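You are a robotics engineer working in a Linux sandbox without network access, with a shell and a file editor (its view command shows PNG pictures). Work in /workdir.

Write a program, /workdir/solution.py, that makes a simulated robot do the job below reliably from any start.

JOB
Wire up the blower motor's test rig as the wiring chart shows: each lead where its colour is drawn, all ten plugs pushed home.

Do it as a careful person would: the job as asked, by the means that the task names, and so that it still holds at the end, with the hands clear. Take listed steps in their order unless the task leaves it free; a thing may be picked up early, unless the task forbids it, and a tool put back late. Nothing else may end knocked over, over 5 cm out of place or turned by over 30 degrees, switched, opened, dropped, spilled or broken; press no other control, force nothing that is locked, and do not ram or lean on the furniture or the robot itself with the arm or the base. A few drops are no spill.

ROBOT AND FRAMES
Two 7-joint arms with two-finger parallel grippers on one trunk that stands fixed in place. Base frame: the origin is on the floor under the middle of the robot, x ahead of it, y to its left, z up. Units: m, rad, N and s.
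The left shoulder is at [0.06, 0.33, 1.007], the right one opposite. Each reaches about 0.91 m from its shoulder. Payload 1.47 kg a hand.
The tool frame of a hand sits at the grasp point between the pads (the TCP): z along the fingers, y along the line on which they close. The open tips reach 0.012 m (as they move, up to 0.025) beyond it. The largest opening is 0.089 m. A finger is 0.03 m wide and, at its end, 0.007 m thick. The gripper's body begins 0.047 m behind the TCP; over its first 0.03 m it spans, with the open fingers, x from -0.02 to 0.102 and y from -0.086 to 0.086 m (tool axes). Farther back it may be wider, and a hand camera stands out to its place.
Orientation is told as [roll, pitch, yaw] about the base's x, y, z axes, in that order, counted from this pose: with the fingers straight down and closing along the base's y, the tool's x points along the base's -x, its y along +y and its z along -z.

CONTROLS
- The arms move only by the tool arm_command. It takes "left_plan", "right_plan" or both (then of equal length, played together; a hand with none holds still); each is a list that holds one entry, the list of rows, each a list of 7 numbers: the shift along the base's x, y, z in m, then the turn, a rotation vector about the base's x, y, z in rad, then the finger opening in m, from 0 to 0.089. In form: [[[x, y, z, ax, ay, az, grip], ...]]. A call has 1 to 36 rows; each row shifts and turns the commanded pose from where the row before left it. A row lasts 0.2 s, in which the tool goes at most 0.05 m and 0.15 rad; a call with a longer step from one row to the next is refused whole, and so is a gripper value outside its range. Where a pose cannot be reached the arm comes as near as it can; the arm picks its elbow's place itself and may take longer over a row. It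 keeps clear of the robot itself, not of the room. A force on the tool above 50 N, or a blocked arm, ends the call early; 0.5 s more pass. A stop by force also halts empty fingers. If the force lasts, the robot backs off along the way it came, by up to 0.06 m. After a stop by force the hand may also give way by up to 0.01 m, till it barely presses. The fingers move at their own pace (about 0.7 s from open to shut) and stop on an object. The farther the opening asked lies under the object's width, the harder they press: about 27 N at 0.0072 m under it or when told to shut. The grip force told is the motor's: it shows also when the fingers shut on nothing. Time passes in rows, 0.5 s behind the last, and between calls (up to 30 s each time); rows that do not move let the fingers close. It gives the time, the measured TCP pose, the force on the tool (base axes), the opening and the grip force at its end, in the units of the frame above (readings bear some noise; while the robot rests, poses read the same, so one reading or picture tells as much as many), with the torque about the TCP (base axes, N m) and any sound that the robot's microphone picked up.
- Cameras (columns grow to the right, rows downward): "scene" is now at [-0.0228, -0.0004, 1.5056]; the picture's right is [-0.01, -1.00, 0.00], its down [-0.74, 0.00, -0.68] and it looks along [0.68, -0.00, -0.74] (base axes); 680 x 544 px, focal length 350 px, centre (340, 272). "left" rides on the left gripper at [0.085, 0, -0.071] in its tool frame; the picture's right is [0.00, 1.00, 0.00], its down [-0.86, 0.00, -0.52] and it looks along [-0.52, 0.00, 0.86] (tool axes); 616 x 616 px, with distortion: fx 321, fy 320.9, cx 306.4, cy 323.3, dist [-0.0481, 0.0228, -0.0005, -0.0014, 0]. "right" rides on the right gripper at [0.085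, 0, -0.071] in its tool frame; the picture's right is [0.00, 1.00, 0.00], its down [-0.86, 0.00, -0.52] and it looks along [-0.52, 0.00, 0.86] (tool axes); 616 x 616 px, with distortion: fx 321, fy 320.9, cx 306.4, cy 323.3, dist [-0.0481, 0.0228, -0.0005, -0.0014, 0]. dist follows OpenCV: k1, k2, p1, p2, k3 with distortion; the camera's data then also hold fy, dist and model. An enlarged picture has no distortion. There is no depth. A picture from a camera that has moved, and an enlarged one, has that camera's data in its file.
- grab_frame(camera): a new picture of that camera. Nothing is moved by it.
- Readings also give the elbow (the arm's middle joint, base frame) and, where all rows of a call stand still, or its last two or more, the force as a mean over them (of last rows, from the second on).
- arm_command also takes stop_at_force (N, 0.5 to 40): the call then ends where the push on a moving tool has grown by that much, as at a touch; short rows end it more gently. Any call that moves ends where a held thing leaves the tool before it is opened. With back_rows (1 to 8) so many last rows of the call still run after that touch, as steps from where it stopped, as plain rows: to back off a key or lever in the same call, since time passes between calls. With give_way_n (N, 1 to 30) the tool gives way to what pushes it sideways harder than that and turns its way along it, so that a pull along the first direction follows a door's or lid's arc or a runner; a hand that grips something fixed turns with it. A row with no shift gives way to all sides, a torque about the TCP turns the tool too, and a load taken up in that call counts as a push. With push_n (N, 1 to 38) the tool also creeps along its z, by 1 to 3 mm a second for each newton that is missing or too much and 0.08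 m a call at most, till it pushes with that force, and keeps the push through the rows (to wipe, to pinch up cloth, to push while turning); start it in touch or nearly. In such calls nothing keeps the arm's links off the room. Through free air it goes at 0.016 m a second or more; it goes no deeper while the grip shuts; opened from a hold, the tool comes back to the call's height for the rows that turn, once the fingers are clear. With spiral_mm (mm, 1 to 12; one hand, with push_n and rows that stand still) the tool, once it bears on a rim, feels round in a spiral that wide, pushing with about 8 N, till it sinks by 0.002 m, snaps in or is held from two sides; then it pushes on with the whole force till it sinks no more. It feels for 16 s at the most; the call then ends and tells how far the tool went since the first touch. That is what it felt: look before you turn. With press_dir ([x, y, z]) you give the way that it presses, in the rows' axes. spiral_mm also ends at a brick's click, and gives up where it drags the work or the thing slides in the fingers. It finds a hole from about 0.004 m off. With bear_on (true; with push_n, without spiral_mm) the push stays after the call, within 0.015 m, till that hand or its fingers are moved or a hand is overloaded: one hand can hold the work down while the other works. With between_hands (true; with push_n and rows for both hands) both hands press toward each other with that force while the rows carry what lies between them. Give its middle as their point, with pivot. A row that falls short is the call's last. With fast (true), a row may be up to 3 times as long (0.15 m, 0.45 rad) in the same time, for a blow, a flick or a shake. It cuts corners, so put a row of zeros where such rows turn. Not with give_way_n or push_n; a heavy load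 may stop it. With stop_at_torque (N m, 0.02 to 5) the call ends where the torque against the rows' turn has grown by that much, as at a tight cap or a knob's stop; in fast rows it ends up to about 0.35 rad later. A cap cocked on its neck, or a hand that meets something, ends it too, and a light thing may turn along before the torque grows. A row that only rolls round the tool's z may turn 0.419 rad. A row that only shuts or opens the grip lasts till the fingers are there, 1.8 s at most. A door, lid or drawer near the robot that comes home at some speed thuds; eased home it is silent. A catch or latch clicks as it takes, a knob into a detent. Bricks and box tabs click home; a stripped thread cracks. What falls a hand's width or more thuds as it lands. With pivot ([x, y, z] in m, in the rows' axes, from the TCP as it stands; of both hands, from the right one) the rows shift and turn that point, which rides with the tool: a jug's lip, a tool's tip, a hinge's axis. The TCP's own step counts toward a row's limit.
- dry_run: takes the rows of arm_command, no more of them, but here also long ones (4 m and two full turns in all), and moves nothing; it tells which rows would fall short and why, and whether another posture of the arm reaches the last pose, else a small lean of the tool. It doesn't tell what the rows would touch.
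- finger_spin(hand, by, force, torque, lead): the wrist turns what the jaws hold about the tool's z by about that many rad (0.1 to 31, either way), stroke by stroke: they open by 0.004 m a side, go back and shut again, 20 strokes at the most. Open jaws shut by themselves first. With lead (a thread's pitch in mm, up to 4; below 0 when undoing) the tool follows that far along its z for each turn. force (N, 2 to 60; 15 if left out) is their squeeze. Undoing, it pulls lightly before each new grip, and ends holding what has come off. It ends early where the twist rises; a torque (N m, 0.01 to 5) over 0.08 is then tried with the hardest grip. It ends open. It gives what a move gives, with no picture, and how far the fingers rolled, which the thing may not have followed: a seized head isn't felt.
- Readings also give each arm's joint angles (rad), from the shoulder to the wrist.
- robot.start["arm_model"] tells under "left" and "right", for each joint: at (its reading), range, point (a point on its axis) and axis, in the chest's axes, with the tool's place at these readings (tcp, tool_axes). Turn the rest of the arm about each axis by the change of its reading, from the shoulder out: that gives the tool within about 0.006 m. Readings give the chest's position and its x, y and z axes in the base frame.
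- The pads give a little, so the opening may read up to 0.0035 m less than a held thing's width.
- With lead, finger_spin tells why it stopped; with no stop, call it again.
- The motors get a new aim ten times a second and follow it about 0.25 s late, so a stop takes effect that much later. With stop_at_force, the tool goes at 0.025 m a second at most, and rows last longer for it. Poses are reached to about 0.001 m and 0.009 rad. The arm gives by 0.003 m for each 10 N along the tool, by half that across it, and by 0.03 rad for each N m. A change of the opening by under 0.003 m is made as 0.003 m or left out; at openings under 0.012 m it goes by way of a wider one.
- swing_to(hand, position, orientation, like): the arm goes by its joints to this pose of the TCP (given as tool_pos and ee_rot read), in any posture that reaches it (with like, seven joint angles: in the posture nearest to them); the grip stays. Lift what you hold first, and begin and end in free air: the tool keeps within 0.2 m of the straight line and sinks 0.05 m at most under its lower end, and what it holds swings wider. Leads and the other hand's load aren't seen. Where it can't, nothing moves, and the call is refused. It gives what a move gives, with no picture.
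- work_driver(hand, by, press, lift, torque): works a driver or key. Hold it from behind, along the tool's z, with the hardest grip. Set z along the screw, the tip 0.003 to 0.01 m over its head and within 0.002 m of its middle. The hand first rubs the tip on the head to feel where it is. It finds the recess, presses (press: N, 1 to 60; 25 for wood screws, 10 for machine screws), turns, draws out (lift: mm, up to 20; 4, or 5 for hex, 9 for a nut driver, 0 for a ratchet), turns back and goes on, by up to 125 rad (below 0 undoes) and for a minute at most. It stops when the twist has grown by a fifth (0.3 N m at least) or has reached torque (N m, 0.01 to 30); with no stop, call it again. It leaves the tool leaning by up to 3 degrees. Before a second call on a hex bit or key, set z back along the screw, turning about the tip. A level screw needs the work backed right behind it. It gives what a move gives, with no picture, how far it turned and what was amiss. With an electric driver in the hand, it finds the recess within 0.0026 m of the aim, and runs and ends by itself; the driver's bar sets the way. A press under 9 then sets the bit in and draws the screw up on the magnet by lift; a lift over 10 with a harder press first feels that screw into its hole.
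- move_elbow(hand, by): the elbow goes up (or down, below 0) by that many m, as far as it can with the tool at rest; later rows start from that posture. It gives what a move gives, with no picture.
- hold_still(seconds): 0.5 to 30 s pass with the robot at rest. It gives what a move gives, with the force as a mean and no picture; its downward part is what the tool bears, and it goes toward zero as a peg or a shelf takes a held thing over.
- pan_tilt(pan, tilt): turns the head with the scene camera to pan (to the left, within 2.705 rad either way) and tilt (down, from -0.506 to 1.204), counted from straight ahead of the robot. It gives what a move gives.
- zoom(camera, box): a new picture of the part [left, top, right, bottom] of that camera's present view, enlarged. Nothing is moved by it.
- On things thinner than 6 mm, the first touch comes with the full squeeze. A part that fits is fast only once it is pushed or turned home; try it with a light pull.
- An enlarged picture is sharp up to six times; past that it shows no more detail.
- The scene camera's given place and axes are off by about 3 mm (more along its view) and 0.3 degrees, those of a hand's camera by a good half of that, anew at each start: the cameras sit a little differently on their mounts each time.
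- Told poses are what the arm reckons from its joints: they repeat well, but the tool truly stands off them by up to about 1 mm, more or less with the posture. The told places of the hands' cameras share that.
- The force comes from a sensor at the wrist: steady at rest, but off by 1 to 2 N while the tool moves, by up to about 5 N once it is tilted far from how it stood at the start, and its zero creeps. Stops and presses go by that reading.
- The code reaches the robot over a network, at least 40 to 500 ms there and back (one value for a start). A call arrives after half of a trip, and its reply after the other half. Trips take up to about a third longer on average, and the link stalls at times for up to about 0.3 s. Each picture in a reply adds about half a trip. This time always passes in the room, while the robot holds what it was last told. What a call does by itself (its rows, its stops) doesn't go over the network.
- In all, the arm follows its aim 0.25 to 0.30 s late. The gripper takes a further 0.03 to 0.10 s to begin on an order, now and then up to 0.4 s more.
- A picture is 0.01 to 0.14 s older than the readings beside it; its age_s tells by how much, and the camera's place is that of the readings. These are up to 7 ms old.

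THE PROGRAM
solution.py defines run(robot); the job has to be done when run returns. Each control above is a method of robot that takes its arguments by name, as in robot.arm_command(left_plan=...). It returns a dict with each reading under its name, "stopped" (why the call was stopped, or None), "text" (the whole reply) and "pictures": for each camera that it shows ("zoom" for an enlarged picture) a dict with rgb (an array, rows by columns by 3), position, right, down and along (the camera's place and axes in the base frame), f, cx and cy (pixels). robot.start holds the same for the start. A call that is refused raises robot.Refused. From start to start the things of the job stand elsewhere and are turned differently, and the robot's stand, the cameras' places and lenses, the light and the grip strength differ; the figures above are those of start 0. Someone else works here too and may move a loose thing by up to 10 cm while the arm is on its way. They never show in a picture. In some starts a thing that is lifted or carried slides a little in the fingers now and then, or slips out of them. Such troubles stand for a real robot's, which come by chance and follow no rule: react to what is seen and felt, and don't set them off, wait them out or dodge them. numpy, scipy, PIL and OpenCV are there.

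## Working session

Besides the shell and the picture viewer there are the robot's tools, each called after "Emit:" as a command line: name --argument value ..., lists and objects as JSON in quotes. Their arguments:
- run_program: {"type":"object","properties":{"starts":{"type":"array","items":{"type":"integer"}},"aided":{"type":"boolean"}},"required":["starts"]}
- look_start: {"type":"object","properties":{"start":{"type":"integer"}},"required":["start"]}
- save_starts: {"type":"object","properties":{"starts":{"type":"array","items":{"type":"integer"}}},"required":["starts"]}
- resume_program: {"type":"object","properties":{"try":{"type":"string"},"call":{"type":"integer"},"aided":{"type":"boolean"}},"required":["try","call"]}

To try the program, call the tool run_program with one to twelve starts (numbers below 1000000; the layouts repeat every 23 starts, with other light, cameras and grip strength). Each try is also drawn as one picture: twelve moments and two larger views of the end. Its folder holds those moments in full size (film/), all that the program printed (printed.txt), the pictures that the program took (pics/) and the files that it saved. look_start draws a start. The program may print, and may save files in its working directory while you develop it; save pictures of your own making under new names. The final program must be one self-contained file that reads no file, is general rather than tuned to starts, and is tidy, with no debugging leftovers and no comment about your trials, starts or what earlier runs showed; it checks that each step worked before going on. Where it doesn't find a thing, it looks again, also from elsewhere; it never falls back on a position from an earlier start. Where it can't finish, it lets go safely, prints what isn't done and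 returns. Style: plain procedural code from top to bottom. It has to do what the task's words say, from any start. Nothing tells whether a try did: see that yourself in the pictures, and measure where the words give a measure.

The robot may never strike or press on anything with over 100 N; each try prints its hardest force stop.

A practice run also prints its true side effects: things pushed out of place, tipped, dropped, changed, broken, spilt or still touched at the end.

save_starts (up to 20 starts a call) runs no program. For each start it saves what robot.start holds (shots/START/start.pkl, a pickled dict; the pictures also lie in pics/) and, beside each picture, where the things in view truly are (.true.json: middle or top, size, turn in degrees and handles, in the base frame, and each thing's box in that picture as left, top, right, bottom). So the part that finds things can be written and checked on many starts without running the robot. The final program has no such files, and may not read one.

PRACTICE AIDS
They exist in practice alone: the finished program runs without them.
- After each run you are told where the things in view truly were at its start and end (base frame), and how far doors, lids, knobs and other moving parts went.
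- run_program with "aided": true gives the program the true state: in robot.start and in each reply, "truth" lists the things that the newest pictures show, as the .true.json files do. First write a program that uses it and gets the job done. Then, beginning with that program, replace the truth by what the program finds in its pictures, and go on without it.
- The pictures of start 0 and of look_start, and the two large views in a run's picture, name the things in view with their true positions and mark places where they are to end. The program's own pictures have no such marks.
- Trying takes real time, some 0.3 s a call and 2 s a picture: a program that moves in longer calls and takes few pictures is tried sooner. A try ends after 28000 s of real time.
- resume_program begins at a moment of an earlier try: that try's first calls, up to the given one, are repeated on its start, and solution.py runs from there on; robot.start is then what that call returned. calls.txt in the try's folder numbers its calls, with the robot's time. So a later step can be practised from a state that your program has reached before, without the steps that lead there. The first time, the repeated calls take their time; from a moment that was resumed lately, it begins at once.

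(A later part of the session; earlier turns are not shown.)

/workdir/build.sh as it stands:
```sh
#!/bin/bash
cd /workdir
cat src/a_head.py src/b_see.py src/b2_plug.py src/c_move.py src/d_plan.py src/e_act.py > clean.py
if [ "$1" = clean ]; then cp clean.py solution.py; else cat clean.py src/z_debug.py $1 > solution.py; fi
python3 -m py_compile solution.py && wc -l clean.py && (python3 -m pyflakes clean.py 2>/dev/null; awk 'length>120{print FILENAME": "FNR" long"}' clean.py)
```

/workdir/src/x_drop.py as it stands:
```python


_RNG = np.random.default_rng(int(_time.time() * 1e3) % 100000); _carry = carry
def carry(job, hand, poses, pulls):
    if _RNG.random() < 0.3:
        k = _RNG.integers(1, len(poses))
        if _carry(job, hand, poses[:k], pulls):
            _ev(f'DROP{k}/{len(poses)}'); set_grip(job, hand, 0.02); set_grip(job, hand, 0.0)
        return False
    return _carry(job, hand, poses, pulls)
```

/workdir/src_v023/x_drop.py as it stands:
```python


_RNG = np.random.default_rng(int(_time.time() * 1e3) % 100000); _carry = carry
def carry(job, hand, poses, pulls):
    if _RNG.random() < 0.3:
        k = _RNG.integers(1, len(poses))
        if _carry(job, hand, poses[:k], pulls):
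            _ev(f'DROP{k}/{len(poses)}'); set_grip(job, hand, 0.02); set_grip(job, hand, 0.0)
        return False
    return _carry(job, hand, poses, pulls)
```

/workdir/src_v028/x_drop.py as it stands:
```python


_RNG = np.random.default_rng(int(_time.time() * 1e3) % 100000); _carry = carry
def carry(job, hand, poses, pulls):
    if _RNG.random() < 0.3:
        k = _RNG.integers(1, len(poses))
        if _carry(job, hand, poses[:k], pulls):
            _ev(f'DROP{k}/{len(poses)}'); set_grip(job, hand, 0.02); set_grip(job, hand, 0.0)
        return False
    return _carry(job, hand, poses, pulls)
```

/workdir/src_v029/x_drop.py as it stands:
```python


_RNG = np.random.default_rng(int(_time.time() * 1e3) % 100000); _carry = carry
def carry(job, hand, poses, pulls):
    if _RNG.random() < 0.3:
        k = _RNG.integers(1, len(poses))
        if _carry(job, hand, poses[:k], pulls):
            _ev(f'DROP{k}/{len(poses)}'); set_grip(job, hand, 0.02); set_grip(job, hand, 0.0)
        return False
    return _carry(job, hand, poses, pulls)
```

Emit:
run_program --starts '[111,97,95,114]' --aided true

```text
start 111: the program ran to its end; ended at 68 s after 37 calls; force stops 0; side effects: none; picture: runs/030_start111/film.png
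truly, at the start (base frame, m): green test lead middle [0.594, 0.396, 0.724]; green plug middle [0.507, 0.556, 0.726], turned 28.0 degrees; green plug middle [0.657, 0.227, 0.726], turned -170.0 degrees; red test lead middle [0.665, -0.176, 0.723]; red plug middle [0.643, 0.006, 0.726], turned 7.0 degrees; red plug middle [0.688, -0.358, 0.726], turned -173.0 degrees; blue test lead middle [0.668, 0.277, 0.723]; blue plug middle [0.68, 0.46, 0.726], turned -4.0 degrees; blue plug middle [0.656, 0.094, 0.726], turned 176.0 degrees; black test lead middle [0.552, -0.101, 0.723]; black plug middle [0.512, 0.079, 0.726], turned 13.0 degrees; black plug middle [0.592, -0.28, 0.726], turned -167.0 degrees; yellow test lead middle [0.595, 0.331, 0.723]; yellow plug middle [0.585, 0.512, 0.726], turned -1.0 degrees; yellow plug middle [0.624, 0.149, 0.726], turned -172.0 degrees
truly, at the end (base frame, m): green test lead middle [0.594, 0.396, 0.724]; green plug middle [0.507, 0.556, 0.726], turned 28.0 degrees; green plug middle [0.657, 0.227, 0.726], turned -170.0 degrees; red test lead middle [0.665, -0.176, 0.723]; red plug middle [0.643, 0.006, 0.726], turned 7.0 degrees; red plug middle [0.688, -0.358, 0.726], turned -173.0 degrees; blue test lead middle [0.668, 0.277, 0.723]; blue plug middle [0.68, 0.46, 0.726], turned -4.0 degrees; blue plug middle [0.656, 0.094, 0.726], turned 176.0 degrees; black test lead middle [0.552, -0.101, 0.723]; black plug middle [0.512, 0.079, 0.726], turned 13.0 degrees; black plug middle [0.592, -0.28, 0.726], turned -167.0 degrees; yellow test lead middle [0.595, 0.331, 0.723]; yellow plug middle [0.585, 0.512, 0.726], turned -1.0 degrees; yellow plug middle [0.624, 0.149, 0.726], turned -172.0 degrees
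{'left': (array([689.5,  58.5, 720.5]), array([-0. ,  2.7,  0.2])), 'right': (array([688.4,  59.9, 720.2]), array([-0.6, -1.6,  2.2]))}
Stopped, as the robot refused a call: test
Not done: red plug in socket 1, yellow plug in socket 2, red plug in socket 3, black plug in socket 4, yellow plug in socket 5, green plug in socket 6, black plug in socket 7, blue plug in socket 8, green plug in socket 9, blue plug in socket 10
 99s

start 97: the program ran to its end; ended at 75 s after 37 calls; force stops 0; side effects: none; picture: runs/030_start97/film.png
truly, at the start (base frame, m): green test lead middle [0.631, 0.136, 0.723]; green plug middle [0.63, 0.32, 0.726], turned 0.0 degrees; green plug middle [0.633, -0.047, 0.726], turned -180.0 degrees; red test lead middle [0.608, -0.296, 0.723]; red plug middle [0.646, -0.116, 0.726], turned -10.0 degrees; red plug middle [0.576, -0.477, 0.726], turned 176.0 degrees; blue test lead middle [0.599, 0.31, 0.723]; blue plug middle [0.606, 0.493, 0.726], turned -2.0 degrees; blue plug middle [0.595, 0.127, 0.726], turned 178.0 degrees; black test lead middle [0.594, -0.303, 0.724]; black plug middle [0.551, -0.128, 0.726], turned 3.0 degrees; black plug middle [0.656, -0.475, 0.726], turned -163.0 degrees; yellow test lead middle [0.583, 0.21, 0.724]; yellow plug middle [0.625, 0.387, 0.726], turned -14.0 degrees; yellow plug middle [0.541, 0.031, 0.726], turned 166.0 degrees
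truly, at the end (base frame, m): green test lead middle [0.631, 0.136, 0.723]; green plug middle [0.63, 0.32, 0.726], turned 0.0 degrees; green plug middle [0.633, -0.047, 0.726], turned -180.0 degrees; red test lead middle [0.608, -0.296, 0.723]; red plug middle [0.646, -0.116, 0.726], turned -10.0 degrees; red plug middle [0.576, -0.477, 0.726], turned 176.0 degrees; blue test lead middle [0.599, 0.31, 0.723]; blue plug middle [0.606, 0.493, 0.726], turned -2.0 degrees; blue plug middle [0.595, 0.127, 0.726], turned 178.0 degrees; black test lead middle [0.594, -0.303, 0.724]; black plug middle [0.551, -0.128, 0.726], turned 3.0 degrees; black plug middle [0.656, -0.475, 0.726], turned -163.0 degrees; yellow test lead middle [0.583, 0.21, 0.724]; yellow plug middle [0.625, 0.387, 0.726], turned -14.0 degrees; yellow plug middle [0.541, 0.031, 0.726], turned 166.0 degrees
{'left': (array([688.1,   8. , 720.3]), array([ 0.3, -2.2, -1. ])), 'right': (array([689.2,   7.9, 719.8]), array([ 0.3,  1.3, -1. ]))}
Stopped, as the robot refused a call: test
Not done: red plug in socket 1, yellow plug in socket 2, red plug in socket 3, black plug in socket 4, yellow plug in socket 5, green plug in socket 6, black plug in socket 7, blue plug in socket 8, green plug in socket 9, blue plug in socket 10
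 107s

start 95: the program ran to its end; ended at 60 s after 37 calls; force stops 0; side effects: none; picture: runs/030_start95/film.png
truly, at the start (base frame, m): green test lead middle [0.592, 0.135, 0.723]; green plug middle [0.538, 0.31, 0.726], turned 16.0 degrees; green plug middle [0.643, -0.041, 0.726], turned -166.0 degrees; red test lead middle [0.619, -0.293, 0.723]; red plug middle [0.653, -0.113, 0.726], turned -4.0 degrees; red plug middle [0.577, -0.472, 0.726], turned 170.0 degrees; blue test lead middle [0.616, 0.238, 0.723]; blue plug middle [0.574, 0.414, 0.726], turned 6.0 degrees; blue plug middle [0.658, 0.063, 0.726], turned -175.0 degrees; black test lead middle [0.663, -0.287, 0.724]; black plug middle [0.59, -0.119, 0.726], turned 30.0 degrees; black plug middle [0.7, -0.464, 0.726], turned -172.0 degrees; yellow test lead middle [0.62, 0.257, 0.724]; yellow plug middle [0.636, 0.438, 0.726], turned -2.0 degrees; yellow plug middle [0.554, 0.092, 0.726], turned 145.0 degrees
truly, at the end (base frame, m): green test lead middle [0.592, 0.135, 0.723]; green plug middle [0.538, 0.31, 0.726], turned 16.0 degrees; green plug middle [0.643, -0.041, 0.726], turned -166.0 degrees; red test lead middle [0.619, -0.293, 0.723]; red plug middle [0.653, -0.113, 0.726], turned -4.0 degrees; red plug middle [0.577, -0.472, 0.726], turned 170.0 degrees; blue test lead middle [0.616, 0.238, 0.723]; blue plug middle [0.574, 0.414, 0.726], turned 6.0 degrees; blue plug middle [0.658, 0.063, 0.726], turned -175.0 degrees; black test lead middle [0.663, -0.287, 0.724]; black plug middle [0.59, -0.119, 0.726], turned 30.0 degrees; black plug middle [0.7, -0.464, 0.726], turned -172.0 degrees; yellow test lead middle [0.62, 0.257, 0.724]; yellow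 plug middle [0.636, 0.438, 0.726], turned -2.0 degrees; yellow plug middle [0.554, 0.092, 0.726], turned 145.0 degrees
{'left': (array([691.9,   8.9, 720.5]), array([-0.1, -0.7,  0.3])), 'right': (array([692.3,   9.3, 720. ]), array([-1.3,  3.5,  5.2]))}
Stopped, as the robot refused a call: test
Not done: red plug in socket 1, yellow plug in socket 2, red plug in socket 3, black plug in socket 4, yellow plug in socket 5, green plug in socket 6, black plug in socket 7, blue plug in socket 8, green plug in socket 9, blue plug in socket 10
 92s

start 114: the program ran to its end; ended at 77 s after 37 calls; force stops 0; side effects: none; picture: runs/030_start114/film.png
truly, at the start (base frame, m): green test lead middle [0.589, 0.465, 0.723]; green plug middle [0.526, 0.637, 0.726], turned 19.0 degrees; green plug middle [0.676, 0.304, 0.726], turned -146.0 degrees; red test lead middle [0.634, -0.169, 0.723]; red plug middle [0.654, 0.014, 0.726], turned -6.0 degrees; red plug middle [0.617, -0.351, 0.726], turned 177.0 degrees; blue test lead middle [0.56, 0.352, 0.723]; blue plug middle [0.538, 0.534, 0.726], turned 7.0 degrees; blue plug middle [0.582, 0.17, 0.726], turned -173.0 degrees; black test lead middle [0.598, -0.1, 0.723]; black plug middle [0.552, 0.078, 0.726], turned 14.0 degrees; black plug middle [0.645, -0.277, 0.726], turned -163.0 degrees; yellow test lead middle [0.622, 0.379, 0.724]; yellow plug middle [0.596, 0.56, 0.726], turned 9.0 degrees; yellow plug middle [0.657, 0.199, 0.726], turned -168.0 degrees
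truly, at the end (base frame, m): green test lead middle [0.589, 0.465, 0.723]; green plug middle [0.526, 0.637, 0.726], turned 19.0 degrees; green plug middle [0.676, 0.304, 0.726], turned -146.0 degrees; red test lead middle [0.634, -0.169, 0.723]; red plug middle [0.654, 0.014, 0.726], turned -6.0 degrees; red plug middle [0.617, -0.351, 0.726], turned 177.0 degrees; blue test lead middle [0.56, 0.352, 0.723]; blue plug middle [0.538, 0.534, 0.726], turned 7.0 degrees; blue plug middle [0.582, 0.17, 0.726], turned -173.0 degrees; black test lead middle [0.598, -0.1, 0.723]; black plug middle [0.552, 0.078, 0.726], turned 14.0 degrees; black plug middle [0.645, -0.277, 0.726], turned -163.0 degrees; yellow test lead middle [0.622, 0.379, 0.724]; yellow plug middle [0.596, 0.56, 0.726], turned 9.0 degrees; yellow plug middle [0.657, 0.199, 0.726], turned -168.0 degrees
{'left': (array([690.7, 109.2, 720.5]), array([-0. , -2.9,  0.1])), 'right': (array([690.5, 109.1, 720.5]), array([-0. ,  0.9,  0.2]))}
Stopped, as the robot refused a call: test
Not done: red plug in socket 1, yellow plug in socket 2, red plug in socket 3, black plug in socket 4, yellow plug in socket 5, green plug in socket 6, black plug in socket 7, blue plug in socket 8, green plug in socket 9, blue plug in socket 10
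 106s
```

```bash
cd /workdir; cp -r src src_v031; ./build.sh src/x_drop.py
```

```text
1323 clean.py
```

Emit:
run_program --starts '[115,119,120,124,127,134,136,137]' --aided true

```text
start 115: the program ran to its end; ended at 1013 s after 581 calls; force stops 0; side effects: rig yellow lead a on the floor; rig yellow lead b on the floor; picture: runs/031_start115/film.png
truly, at the start (base frame, m): green test lead middle [0.66, 0.305, 0.723]; green plug middle [0.671, 0.488, 0.726], turned -4.0 degrees; green plug middle [0.647, 0.122, 0.726], turned 176.0 degrees; red test lead middle [0.563, -0.138, 0.723]; red plug middle [0.522, 0.041, 0.726], turned 13.0 degrees; red plug middle [0.604, -0.316, 0.726], turned -167.0 degrees; blue test lead middle [0.639, 0.173, 0.723]; blue plug middle [0.678, 0.352, 0.726], turned -17.0 degrees; blue plug middle [0.612, -0.009, 0.726], turned 173.0 degrees; black test lead middle [0.57, -0.241, 0.723]; black plug middle [0.548, -0.059, 0.726], turned 6.0 degrees; black plug middle [0.593, -0.423, 0.726], turned -173.0 degrees; yellow test lead middle [0.572, 0.251, 0.723]; yellow plug middle [0.555, 0.434, 0.726], turned 5.0 degrees; yellow plug middle [0.589, 0.069, 0.726], turned -175.0 degrees
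truly, at the end (base frame, m): green test lead middle [0.599, -0.121, 0.753]; green plug middle [0.683, -0.017, 0.765], turned -90.0 degrees; green plug middle [0.683, -0.233, 0.765], turned -90.0 degrees; red test lead middle [0.588, 0.25, 0.746]; red plug middle [0.683, 0.307, 0.765], turned -90.0 degrees; red plug middle [0.683, 0.172, 0.765], turned -90.0 degrees; blue test lead middle [0.587, -0.213, 0.744]; blue plug middle [0.683, -0.152, 0.765], turned -90.0 degrees; blue plug middle [0.683, -0.287, 0.765], turned -90.0 degrees; black test lead middle [0.6, 0.015, 0.751]; black plug middle [0.683, -0.098, 0.765], turned -90.0 degrees; black plug middle [0.683, 0.118, 0.765], turned -90.0 degrees; yellow test lead middle [0.381, 0.521, 0.005]; yellow plug middle [0.538, 0.488, 0.006], turned 54.0 degrees
Not done: yellow plug in socket 2, yellow plug in socket 5
DROP2/7 blu7RFAIL check0 blu7R DROP1/3 blu9RFAIL check1 shift blu9R bla3R bla6R red0L red2L DROP2/7 yel1LFAIL check6 gre5L gre8R NOWAY check8 NOWAY check8 NOWAY check8 1880s

start 119: the program ran to its end; ended at 1397 s after 737 calls; force stops 0; side effects: rig black lead a on the floor; rig black lead b on the floor; rig yellow lead a on the floor; rig yellow lead b on the floor; picture: runs/031_start119/film.png
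truly, at the start (base frame, m): green test lead middle [0.622, 0.035, 0.723]; green plug middle [0.636, 0.218, 0.726], turned -4.0 degrees; green plug middle [0.607, -0.148, 0.726], turned 175.0 degrees; red test lead middle [0.64, -0.22, 0.724]; red plug middle [0.663, -0.039, 0.726], turned -10.0 degrees; red plug middle [0.61, -0.401, 0.726], turned 169.0 degrees; blue test lead middle [0.616, 0.207, 0.723]; blue plug middle [0.666, 0.383, 0.726], turned -16.0 degrees; blue plug middle [0.565, 0.031, 0.726], turned 164.0 degrees; black test lead middle [0.64, -0.344, 0.723]; black plug middle [0.667, -0.164, 0.726], turned -18.0 degrees; black plug middle [0.629, -0.526, 0.726], turned 175.0 degrees; yellow test lead middle [0.68, 0.255, 0.723]; yellow plug middle [0.719, 0.435, 0.726], turned -10.0 degrees; yellow plug middle [0.659, 0.073, 0.726], turned -180.0 degrees
truly, at the end (base frame, m): green test lead middle [0.6, -0.22, 0.751]; green plug middle [0.683, -0.333, 0.765], turned -90.0 degrees; green plug middle [0.683, -0.117, 0.765], turned -90.0 degrees; red test lead middle [0.587, 0.145, 0.749]; red plug middle [0.683, 0.207, 0.765], turned -90.0 degrees; red plug middle [0.683, 0.072, 0.765], turned -90.0 degrees; blue test lead middle [0.588, -0.311, 0.748]; blue plug middle [0.683, -0.387, 0.765], turned -90.0 degrees; blue plug middle [0.683, -0.252, 0.765], turned -86.0 degrees; black test lead middle [0.425, 0.175, 0.003]; black plug middle [0.595, 0.244, 0.006], turned -74.0 degrees; yellow test lead middle [0.3, -0.024, 0.005]; yellow plug middle [0.409, -0.164, 0.006], turned 51.0 degrees
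Not done: yellow plug in socket 2, black plug in socket 4, yellow plug in socket 5, black plug in socket 7
gre5R gre8R DROP5/7 yel1LFAIL check2 DROP1/7 yel1LFAIL check2 DROP2/7 yel4RFAIL check2 DROP4/7 yel1LFAIL check2 DROP4/7 blu7RFAIL check2 DROP5/7 blu7RFAIL check2 DROP1/7 bla6RFAIL check2 blu7R blu9R shift DROP3/7 bla6RFAIL check4 red2R red0L NOWAY check6 NOWAY check6 NOWAY check6 2373s

start 120: the program ran to its end; ended at 1188 s after 551 calls; force stops 0; side effects: none; picture: runs/031_start120/film.png
truly, at the start (base frame, m): green test lead middle [0.631, 0.136, 0.723]; green plug middle [0.63, 0.32, 0.726], turned 0.0 degrees; green plug middle [0.633, -0.047, 0.726], turned -180.0 degrees; red test lead middle [0.608, -0.296, 0.723]; red plug middle [0.646, -0.116, 0.726], turned -10.0 degrees; red plug middle [0.576, -0.477, 0.726], turned 176.0 degrees; blue test lead middle [0.599, 0.31, 0.723]; blue plug middle [0.606, 0.493, 0.726], turned -2.0 degrees; blue plug middle [0.595, 0.127, 0.726], turned 178.0 degrees; black test lead middle [0.594, -0.303, 0.724]; black plug middle [0.551, -0.128, 0.726], turned 3.0 degrees; black plug middle [0.656, -0.475, 0.726], turned -163.0 degrees; yellow test lead middle [0.583, 0.21, 0.724]; yellow plug middle [0.625, 0.387, 0.726], turned -14.0 degrees; yellow plug middle [0.541, 0.031, 0.726], turned 166.0 degrees
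truly, at the end (base frame, m): green test lead middle [0.599, -0.125, 0.75]; green plug middle [0.683, -0.017, 0.765], turned -90.0 degrees; green plug middle [0.683, -0.233, 0.765], turned -90.0 degrees; red test lead middle [0.586, 0.241, 0.749]; red plug middle [0.683, 0.307, 0.765], turned -85.0 degrees; red plug middle [0.684, 0.172, 0.765], turned -90.0 degrees; blue test lead middle [0.585, -0.214, 0.748]; blue plug middle [0.683, -0.152, 0.765], turned -90.0 degrees; blue plug middle [0.683, -0.287, 0.765], turned -90.0 degrees; black test lead middle [0.598, 0.01, 0.753]; black plug middle [0.683, 0.118, 0.765], turned -90.0 degrees; black plug middle [0.683, -0.098, 0.765], turned -90.0 degrees; yellow test lead middle [0.6, 0.146, 0.749]; yellow plug middle [0.683, 0.253, 0.765], turned -90.0 degrees; yellow plug middle [0.683, 0.037, 0.765], turned -90.0 degrees
All ten plugs are home.
gre8R gre5L yel4R yel1L bla6R bla3L blu7L DROP2/3 blu9RFAIL check7 DROP2/3 blu9RFAIL check7 blu9R red2R red0L check10 2076s

start 124: the program ran to its end; ended at 1320 s after 583 calls; force stops 0; side effects: none; picture: runs/031_start124/film.png
truly, at the start (base frame, m): green test lead middle [0.519, 0.297, 0.723]; green plug middle [0.518, 0.48, 0.726], turned 0.0 degrees; green plug middle [0.52, 0.113, 0.726], turned -180.0 degrees; red test lead middle [0.634, -0.202, 0.724]; red plug middle [0.659, -0.02, 0.726], turned -5.0 degrees; red plug middle [0.61, -0.383, 0.726], turned 178.0 degrees; blue test lead middle [0.574, 0.336, 0.723]; blue plug middle [0.584, 0.519, 0.726], turned -3.0 degrees; blue plug middle [0.563, 0.153, 0.726], turned 177.0 degrees; black test lead middle [0.609, -0.182, 0.723]; black plug middle [0.568, -0.005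, 0.726], turned 11.0 degrees; black plug middle [0.665, -0.356, 0.726], turned -163.0 degrees; yellow test lead middle [0.611, 0.221, 0.723]; yellow plug middle [0.609, 0.405, 0.726], turned 1.0 degrees; yellow plug middle [0.613, 0.038, 0.726], turned -179.0 degrees
truly, at the end (base frame, m): green test lead middle [0.599, -0.071, 0.754]; green plug middle [0.683, 0.033, 0.765], turned -90.0 degrees; green plug middle [0.683, -0.183, 0.765], turned -90.0 degrees; red test lead middle [0.589, 0.283, 0.745]; red plug middle [0.683, 0.357, 0.765], turned -39.0 degrees; blue test lead middle [0.586, -0.164, 0.746]; black test lead middle [0.601, 0.064, 0.749]; black plug middle [0.683, 0.168, 0.765], turned -90.0 degrees; black plug middle [0.683, -0.048, 0.765], turned -90.0 degrees; yellow test lead middle [0.605, 0.204, 0.75]; yellow plug middle [0.683, 0.087, 0.765], turned -90.0 degrees; yellow plug middle [0.683, 0.303, 0.765], turned -99.0 degrees
All ten plugs are home.
DROP4/7 yel1LFAIL check0 missed yel1L yel4L blu7L blu9R bla3L bla6L look DROP6/7 red2LFAIL check6 red2L red0L gre5L gre8R check10 2395s

start 127: the program ran to its end; ended at 1123 s after 555 calls; force stops 0; side effects: rig blue lead a on the floor; rig blue lead b on the floor; rig black lead a on the floor; rig black lead b on the floor; rig yellow lead a on the floor; rig yellow lead b on the floor; picture: runs/031_start127/film.png
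truly, at the start (base frame, m): green test lead middle [0.634, 0.032, 0.724]; green plug middle [0.639, 0.215, 0.726], turned 1.0 degrees; green plug middle [0.626, -0.151, 0.726], turned 178.0 degrees; red test lead middle [0.525, -0.289, 0.723]; red plug middle [0.51, -0.107, 0.726], turned 5.0 degrees; red plug middle [0.542, -0.472, 0.726], turned -175.0 degrees; blue test lead middle [0.566, 0.133, 0.723]; blue plug middle [0.574, 0.316, 0.726], turned -2.0 degrees; blue plug middle [0.559, -0.051, 0.726], turned 178.0 degrees; black test lead middle [0.584, -0.338, 0.723]; black plug middle [0.584, -0.155, 0.726], turned 0.0 degrees; black plug middle [0.584, -0.522, 0.726], turned 180.0 degrees; yellow test lead middle [0.619, 0.118, 0.724]; yellow plug middle [0.619, 0.299, 0.726], turned -5.0 degrees; yellow plug middle [0.616, -0.062, 0.726], turned 174.0 degrees
truly, at the end (base frame, m): green test lead middle [0.599, -0.226, 0.75]; green plug middle [0.683, -0.333, 0.765], turned -90.0 degrees; green plug middle [0.683, -0.117, 0.765], turned -90.0 degrees; red test lead middle [0.586, 0.144, 0.748]; red plug middle [0.683, 0.207, 0.765], turned -90.0 degrees; red plug middle [0.683, 0.072, 0.765], turned -90.0 degrees; blue test lead middle [0.427, -0.8, 0.007]; blue plug middle [0.532, -0.74, 0.006], turned 148.0 degrees; blue plug middle [0.334, -0.678, 0.006], turned 162.0 degrees; black test lead middle [0.344, -0.025, 0.005]; black plug middle [0.508, -0.054, 0.006], turned -81.0 degrees; yellow test lead middle [0.341, 0.374, 0.003]
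Not done: yellow plug in socket 2, black plug in socket 4, yellow plug in socket 5, black plug in socket 7, blue plug in socket 8, blue plug in socket 10
DROP4/7 yel4RFAIL check0 gre8R DROP2/3 gre5RFAIL check1 gre5R red2R red0L DROP4/7 blu7RFAIL check4 DROP6/7 bla6RFAIL check4 DROP1/7 bla6RFAIL check4 look look lost shift NOWAY check4 NOWAY check4 NOWAY check4 1845s

start 134: the program ran to its end; ended at 1318 s after 572 calls; force stops 0; side effects: rig blue lead a on the floor; rig blue lead b on the floor; picture: runs/031_start134/film.png
truly, at the start (base frame, m): green test lead middle [0.594, 0.396, 0.724]; green plug middle [0.507, 0.556, 0.726], turned 28.0 degrees; green plug middle [0.657, 0.227, 0.726], turned -170.0 degrees; red test lead middle [0.665, -0.176, 0.723]; red plug middle [0.643, 0.006, 0.726], turned 7.0 degrees; red plug middle [0.688, -0.358, 0.726], turned -173.0 degrees; blue test lead middle [0.668, 0.277, 0.723]; blue plug middle [0.68, 0.46, 0.726], turned -4.0 degrees; blue plug middle [0.656, 0.094, 0.726], turned 176.0 degrees; black test lead middle [0.552, -0.101, 0.723]; black plug middle [0.512, 0.079, 0.726], turned 13.0 degrees; black plug middle [0.592, -0.28, 0.726], turned -167.0 degrees; yellow test lead middle [0.595, 0.331, 0.723]; yellow plug middle [0.585, 0.512, 0.726], turned -1.0 degrees; yellow plug middle [0.624, 0.149, 0.726], turned -172.0 degrees
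truly, at the end (base frame, m): green test lead middle [0.6, -0.07, 0.75]; green plug middle [0.683, 0.033, 0.765], turned -90.0 degrees; red test lead middle [0.632, 0.327, 0.758]; red plug middle [0.683, 0.357, 0.765], turned -90.0 degrees; red plug middle [0.683, 0.222, 0.765], turned -90.0 degrees; blue test lead middle [0.407, 0.814, 0.006]; blue plug middle [0.573, 0.766, 0.006], turned -87.0 degrees; black test lead middle [0.6, 0.061, 0.749]; black plug middle [0.683, 0.168, 0.765], turned -90.0 degrees; black plug middle [0.683, -0.048, 0.765], turned -90.0 degrees; yellow test lead middle [0.598, 0.195, 0.751]; yellow plug middle [0.683, 0.087, 0.765], turned -90.0 degrees; yellow plug middle [0.683, 0.303, 0.765], turned -90.0 degrees
Not done: blue plug in socket 8, blue plug in socket 10
bla6R bla3L gre5L DROP2/3 gre8RFAIL check3 missed gre8L yel4L yel1L shift red2R red0L shift DROP2/7 blu7LFAIL check8 NOWAY check8 NOWAY check8 NOWAY check8 2069s

start 136: the program ran to its end; ended at 1733 s after 979 calls; force stops 0; side effects: none; picture: runs/031_start136/film.png
truly, at the start (base frame, m): green test lead middle [0.633, 0.037, 0.723]; green plug middle [0.641, 0.221, 0.726], turned -3.0 degrees; green plug middle [0.623, -0.146, 0.726], turned 175.0 degrees; red test lead middle [0.636, -0.198, 0.723]; red plug middle [0.656, -0.015, 0.726], turned -6.0 degrees; red plug middle [0.612, -0.38, 0.726], turned 173.0 degrees; blue test lead middle [0.566, 0.199, 0.724]; blue plug middle [0.565, 0.383, 0.726], turned 1.0 degrees; blue plug middle [0.57, 0.016, 0.726], turned -176.0 degrees; black test lead middle [0.562, -0.313, 0.723]; black plug middle [0.563, -0.129, 0.726], turned 0.0 degrees; black plug middle [0.561, -0.496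, 0.726], turned 180.0 degrees; yellow test lead middle [0.571, 0.102, 0.723]; yellow plug middle [0.549, 0.284, 0.726], turned 7.0 degrees; yellow plug middle [0.594, -0.08, 0.726], turned -173.0 degrees
truly, at the end (base frame, m): green test lead middle [0.6, -0.228, 0.748]; green plug middle [0.683, -0.117, 0.765], turned -90.0 degrees; green plug middle [0.683, -0.333, 0.765], turned -90.0 degrees; red test lead middle [0.587, 0.144, 0.747]; red plug middle [0.683, 0.207, 0.765], turned -90.0 degrees; red plug middle [0.683, 0.072, 0.765], turned -90.0 degrees; blue test lead middle [0.522, -0.264, 0.713]; blue plug middle [0.683, -0.252, 0.765], turned -90.0 degrees; blue plug middle [0.45, -0.267, 0.572], turned 54.0 degrees; black test lead middle [0.599, -0.09, 0.75]; black plug middle [0.683, 0.018, 0.765], turned -90.0 degrees; black plug middle [0.683, -0.198, 0.765], turned -90.0 degrees; yellow test lead middle [0.602, 0.051, 0.749]; yellow plug middle [0.683, -0.063, 0.765], turned -90.0 degrees; yellow plug middle [0.683, 0.153, 0.765], turned -90.0 degrees
Not done: blue plug in socket 10
yel1LFAIL check0 DROP2/7 yel1LFAIL check0 yel1L yel4L gre8R gre5R red2RFAIL check4 bla6R bla3L DROP5/7 blu7RFAIL check6 DROP1/7 blu7RFAIL check6 look shift red2R red0L shift blu7R DROP1/3 blu9RFAIL check9 lost lost lost cable4FAIL cable6FAIL NOWAY check9 lost lost lost cable4FAIL cable6FAIL NOWAY check9 lost lost lost cable4FAIL cable6FAIL NOWAY check9 2926s

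start 137: the program ran to its end; ended at 1398 s after 772 calls; force stops 0; side effects: none; picture: runs/031_start137/film.png
truly, at the start (base frame, m): green test lead middle [0.589, 0.465, 0.723]; green plug middle [0.526, 0.637, 0.726], turned 19.0 degrees; green plug middle [0.676, 0.304, 0.726], turned -146.0 degrees; red test lead middle [0.634, -0.169, 0.723]; red plug middle [0.654, 0.014, 0.726], turned -6.0 degrees; red plug middle [0.617, -0.351, 0.726], turned 177.0 degrees; blue test lead middle [0.56, 0.352, 0.723]; blue plug middle [0.538, 0.534, 0.726], turned 7.0 degrees; blue plug middle [0.582, 0.17, 0.726], turned -173.0 degrees; black test lead middle [0.598, -0.1, 0.723]; black plug middle [0.552, 0.078, 0.726], turned 14.0 degrees; black plug middle [0.645, -0.277, 0.726], turned -163.0 degrees; yellow test lead middle [0.622, 0.379, 0.724]; yellow plug middle [0.596, 0.56, 0.726], turned 9.0 degrees; yellow plug middle [0.657, 0.199, 0.726], turned -168.0 degrees
truly, at the end (base frame, m): green test lead middle [0.6, -0.021, 0.751]; green plug middle [0.683, 0.083, 0.765], turned -90.0 degrees; red test lead middle [0.586, 0.345, 0.75]; red plug middle [0.683, 0.407, 0.765], turned -90.0 degrees; blue test lead middle [0.587, -0.112, 0.745]; blue plug middle [0.683, -0.052, 0.765], turned -90.0 degrees; black test lead middle [0.603, 0.117, 0.75]; black plug middle [0.683, 0.002, 0.765], turned -90.0 degrees; yellow test lead middle [0.6, 0.25, 0.753]; yellow plug middle [0.683, 0.353, 0.765], turned -90.0 degrees; yellow plug middle [0.683, 0.137, 0.765], turned -90.0 degrees
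All ten plugs are home.
DROP4/7 bla3LFAIL check0 bla3L bla6L yel1L DROP1/3 yel4LFAIL check3 DROP2/3 yel4RFAIL check3 shift yel4R gre5L gre8R blu7L DROP2/3 blu9RFAIL check7 blu9L shift look shift look shift red2L red0L check10 2435s
```

```bash
cd /workdir && ls && ls src && ls runs | tail -20 && cat src/build.sh 2>/dev/null || cat build.sh
```

```text
__pycache__
bad.txt
base.py
build.sh
clean.py
ed.py
geo.py
kin.py
mk.py
mont.py
none.txt
old_clean.py
pics
runs
shots
solution.py
src
src_v012
src_v014
src_v015
src_v018
src_v019
src_v022
src_v023
src_v028
src_v029
src_v031
start0
t1.py
t10.py
t11.py
t12.py
t13.py
t14.py
t15.py
t16.py
t17.py
t18.py
t19.py
t2.py
t20.py
t21.py
t22.py
t23.py
t24.py
t25.py
t26.py
t27.py
t28.sh
t29.py
t3.py
t30.py
t31.py
t32.py
t33.py
t34.py
t35.py
t36.py
t37.py
t38.sh
t39.py
t4.py
t40.py
t41.py
t42.py
t43.py
t44.py
t45.py
t5.py
t6.py
t7.py
t8.py
t9.py
tv.py
v
a_head.py
b2_plug.py
b_see.py
c_move.py
d_plan.py
e_act.py
x_cal.py
x_collect.py
x_drop.py
x_dry.py
x_free.py
x_hang.py
x_post.py
z_debug.py
029_start107
029_start108
029_start109
029_start110
029_start111
029_start112
029_start113
029_start114
030_start111
030_start114
030_start95
030_start97
031_start115
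031_start119
031_start120
031_start124
031_start127
031_start134
031_start136
031_start137
#!/bin/bash
cd /workdir
cat src/a_head.py src/b_see.py src/b2_plug.py src/c_move.py src/d_plan.py src/e_act.py > clean.py
if [ "$1" = clean ]; then cp clean.py solution.py; else cat clean.py src/z_debug.py $1 > solution.py; fi
python3 -m py_compile solution.py && wc -l clean.py && (python3 -m pyflakes clean.py 2>/dev/null; awk 'length>120{print FILENAME": "FNR" long"}' clean.py)
```

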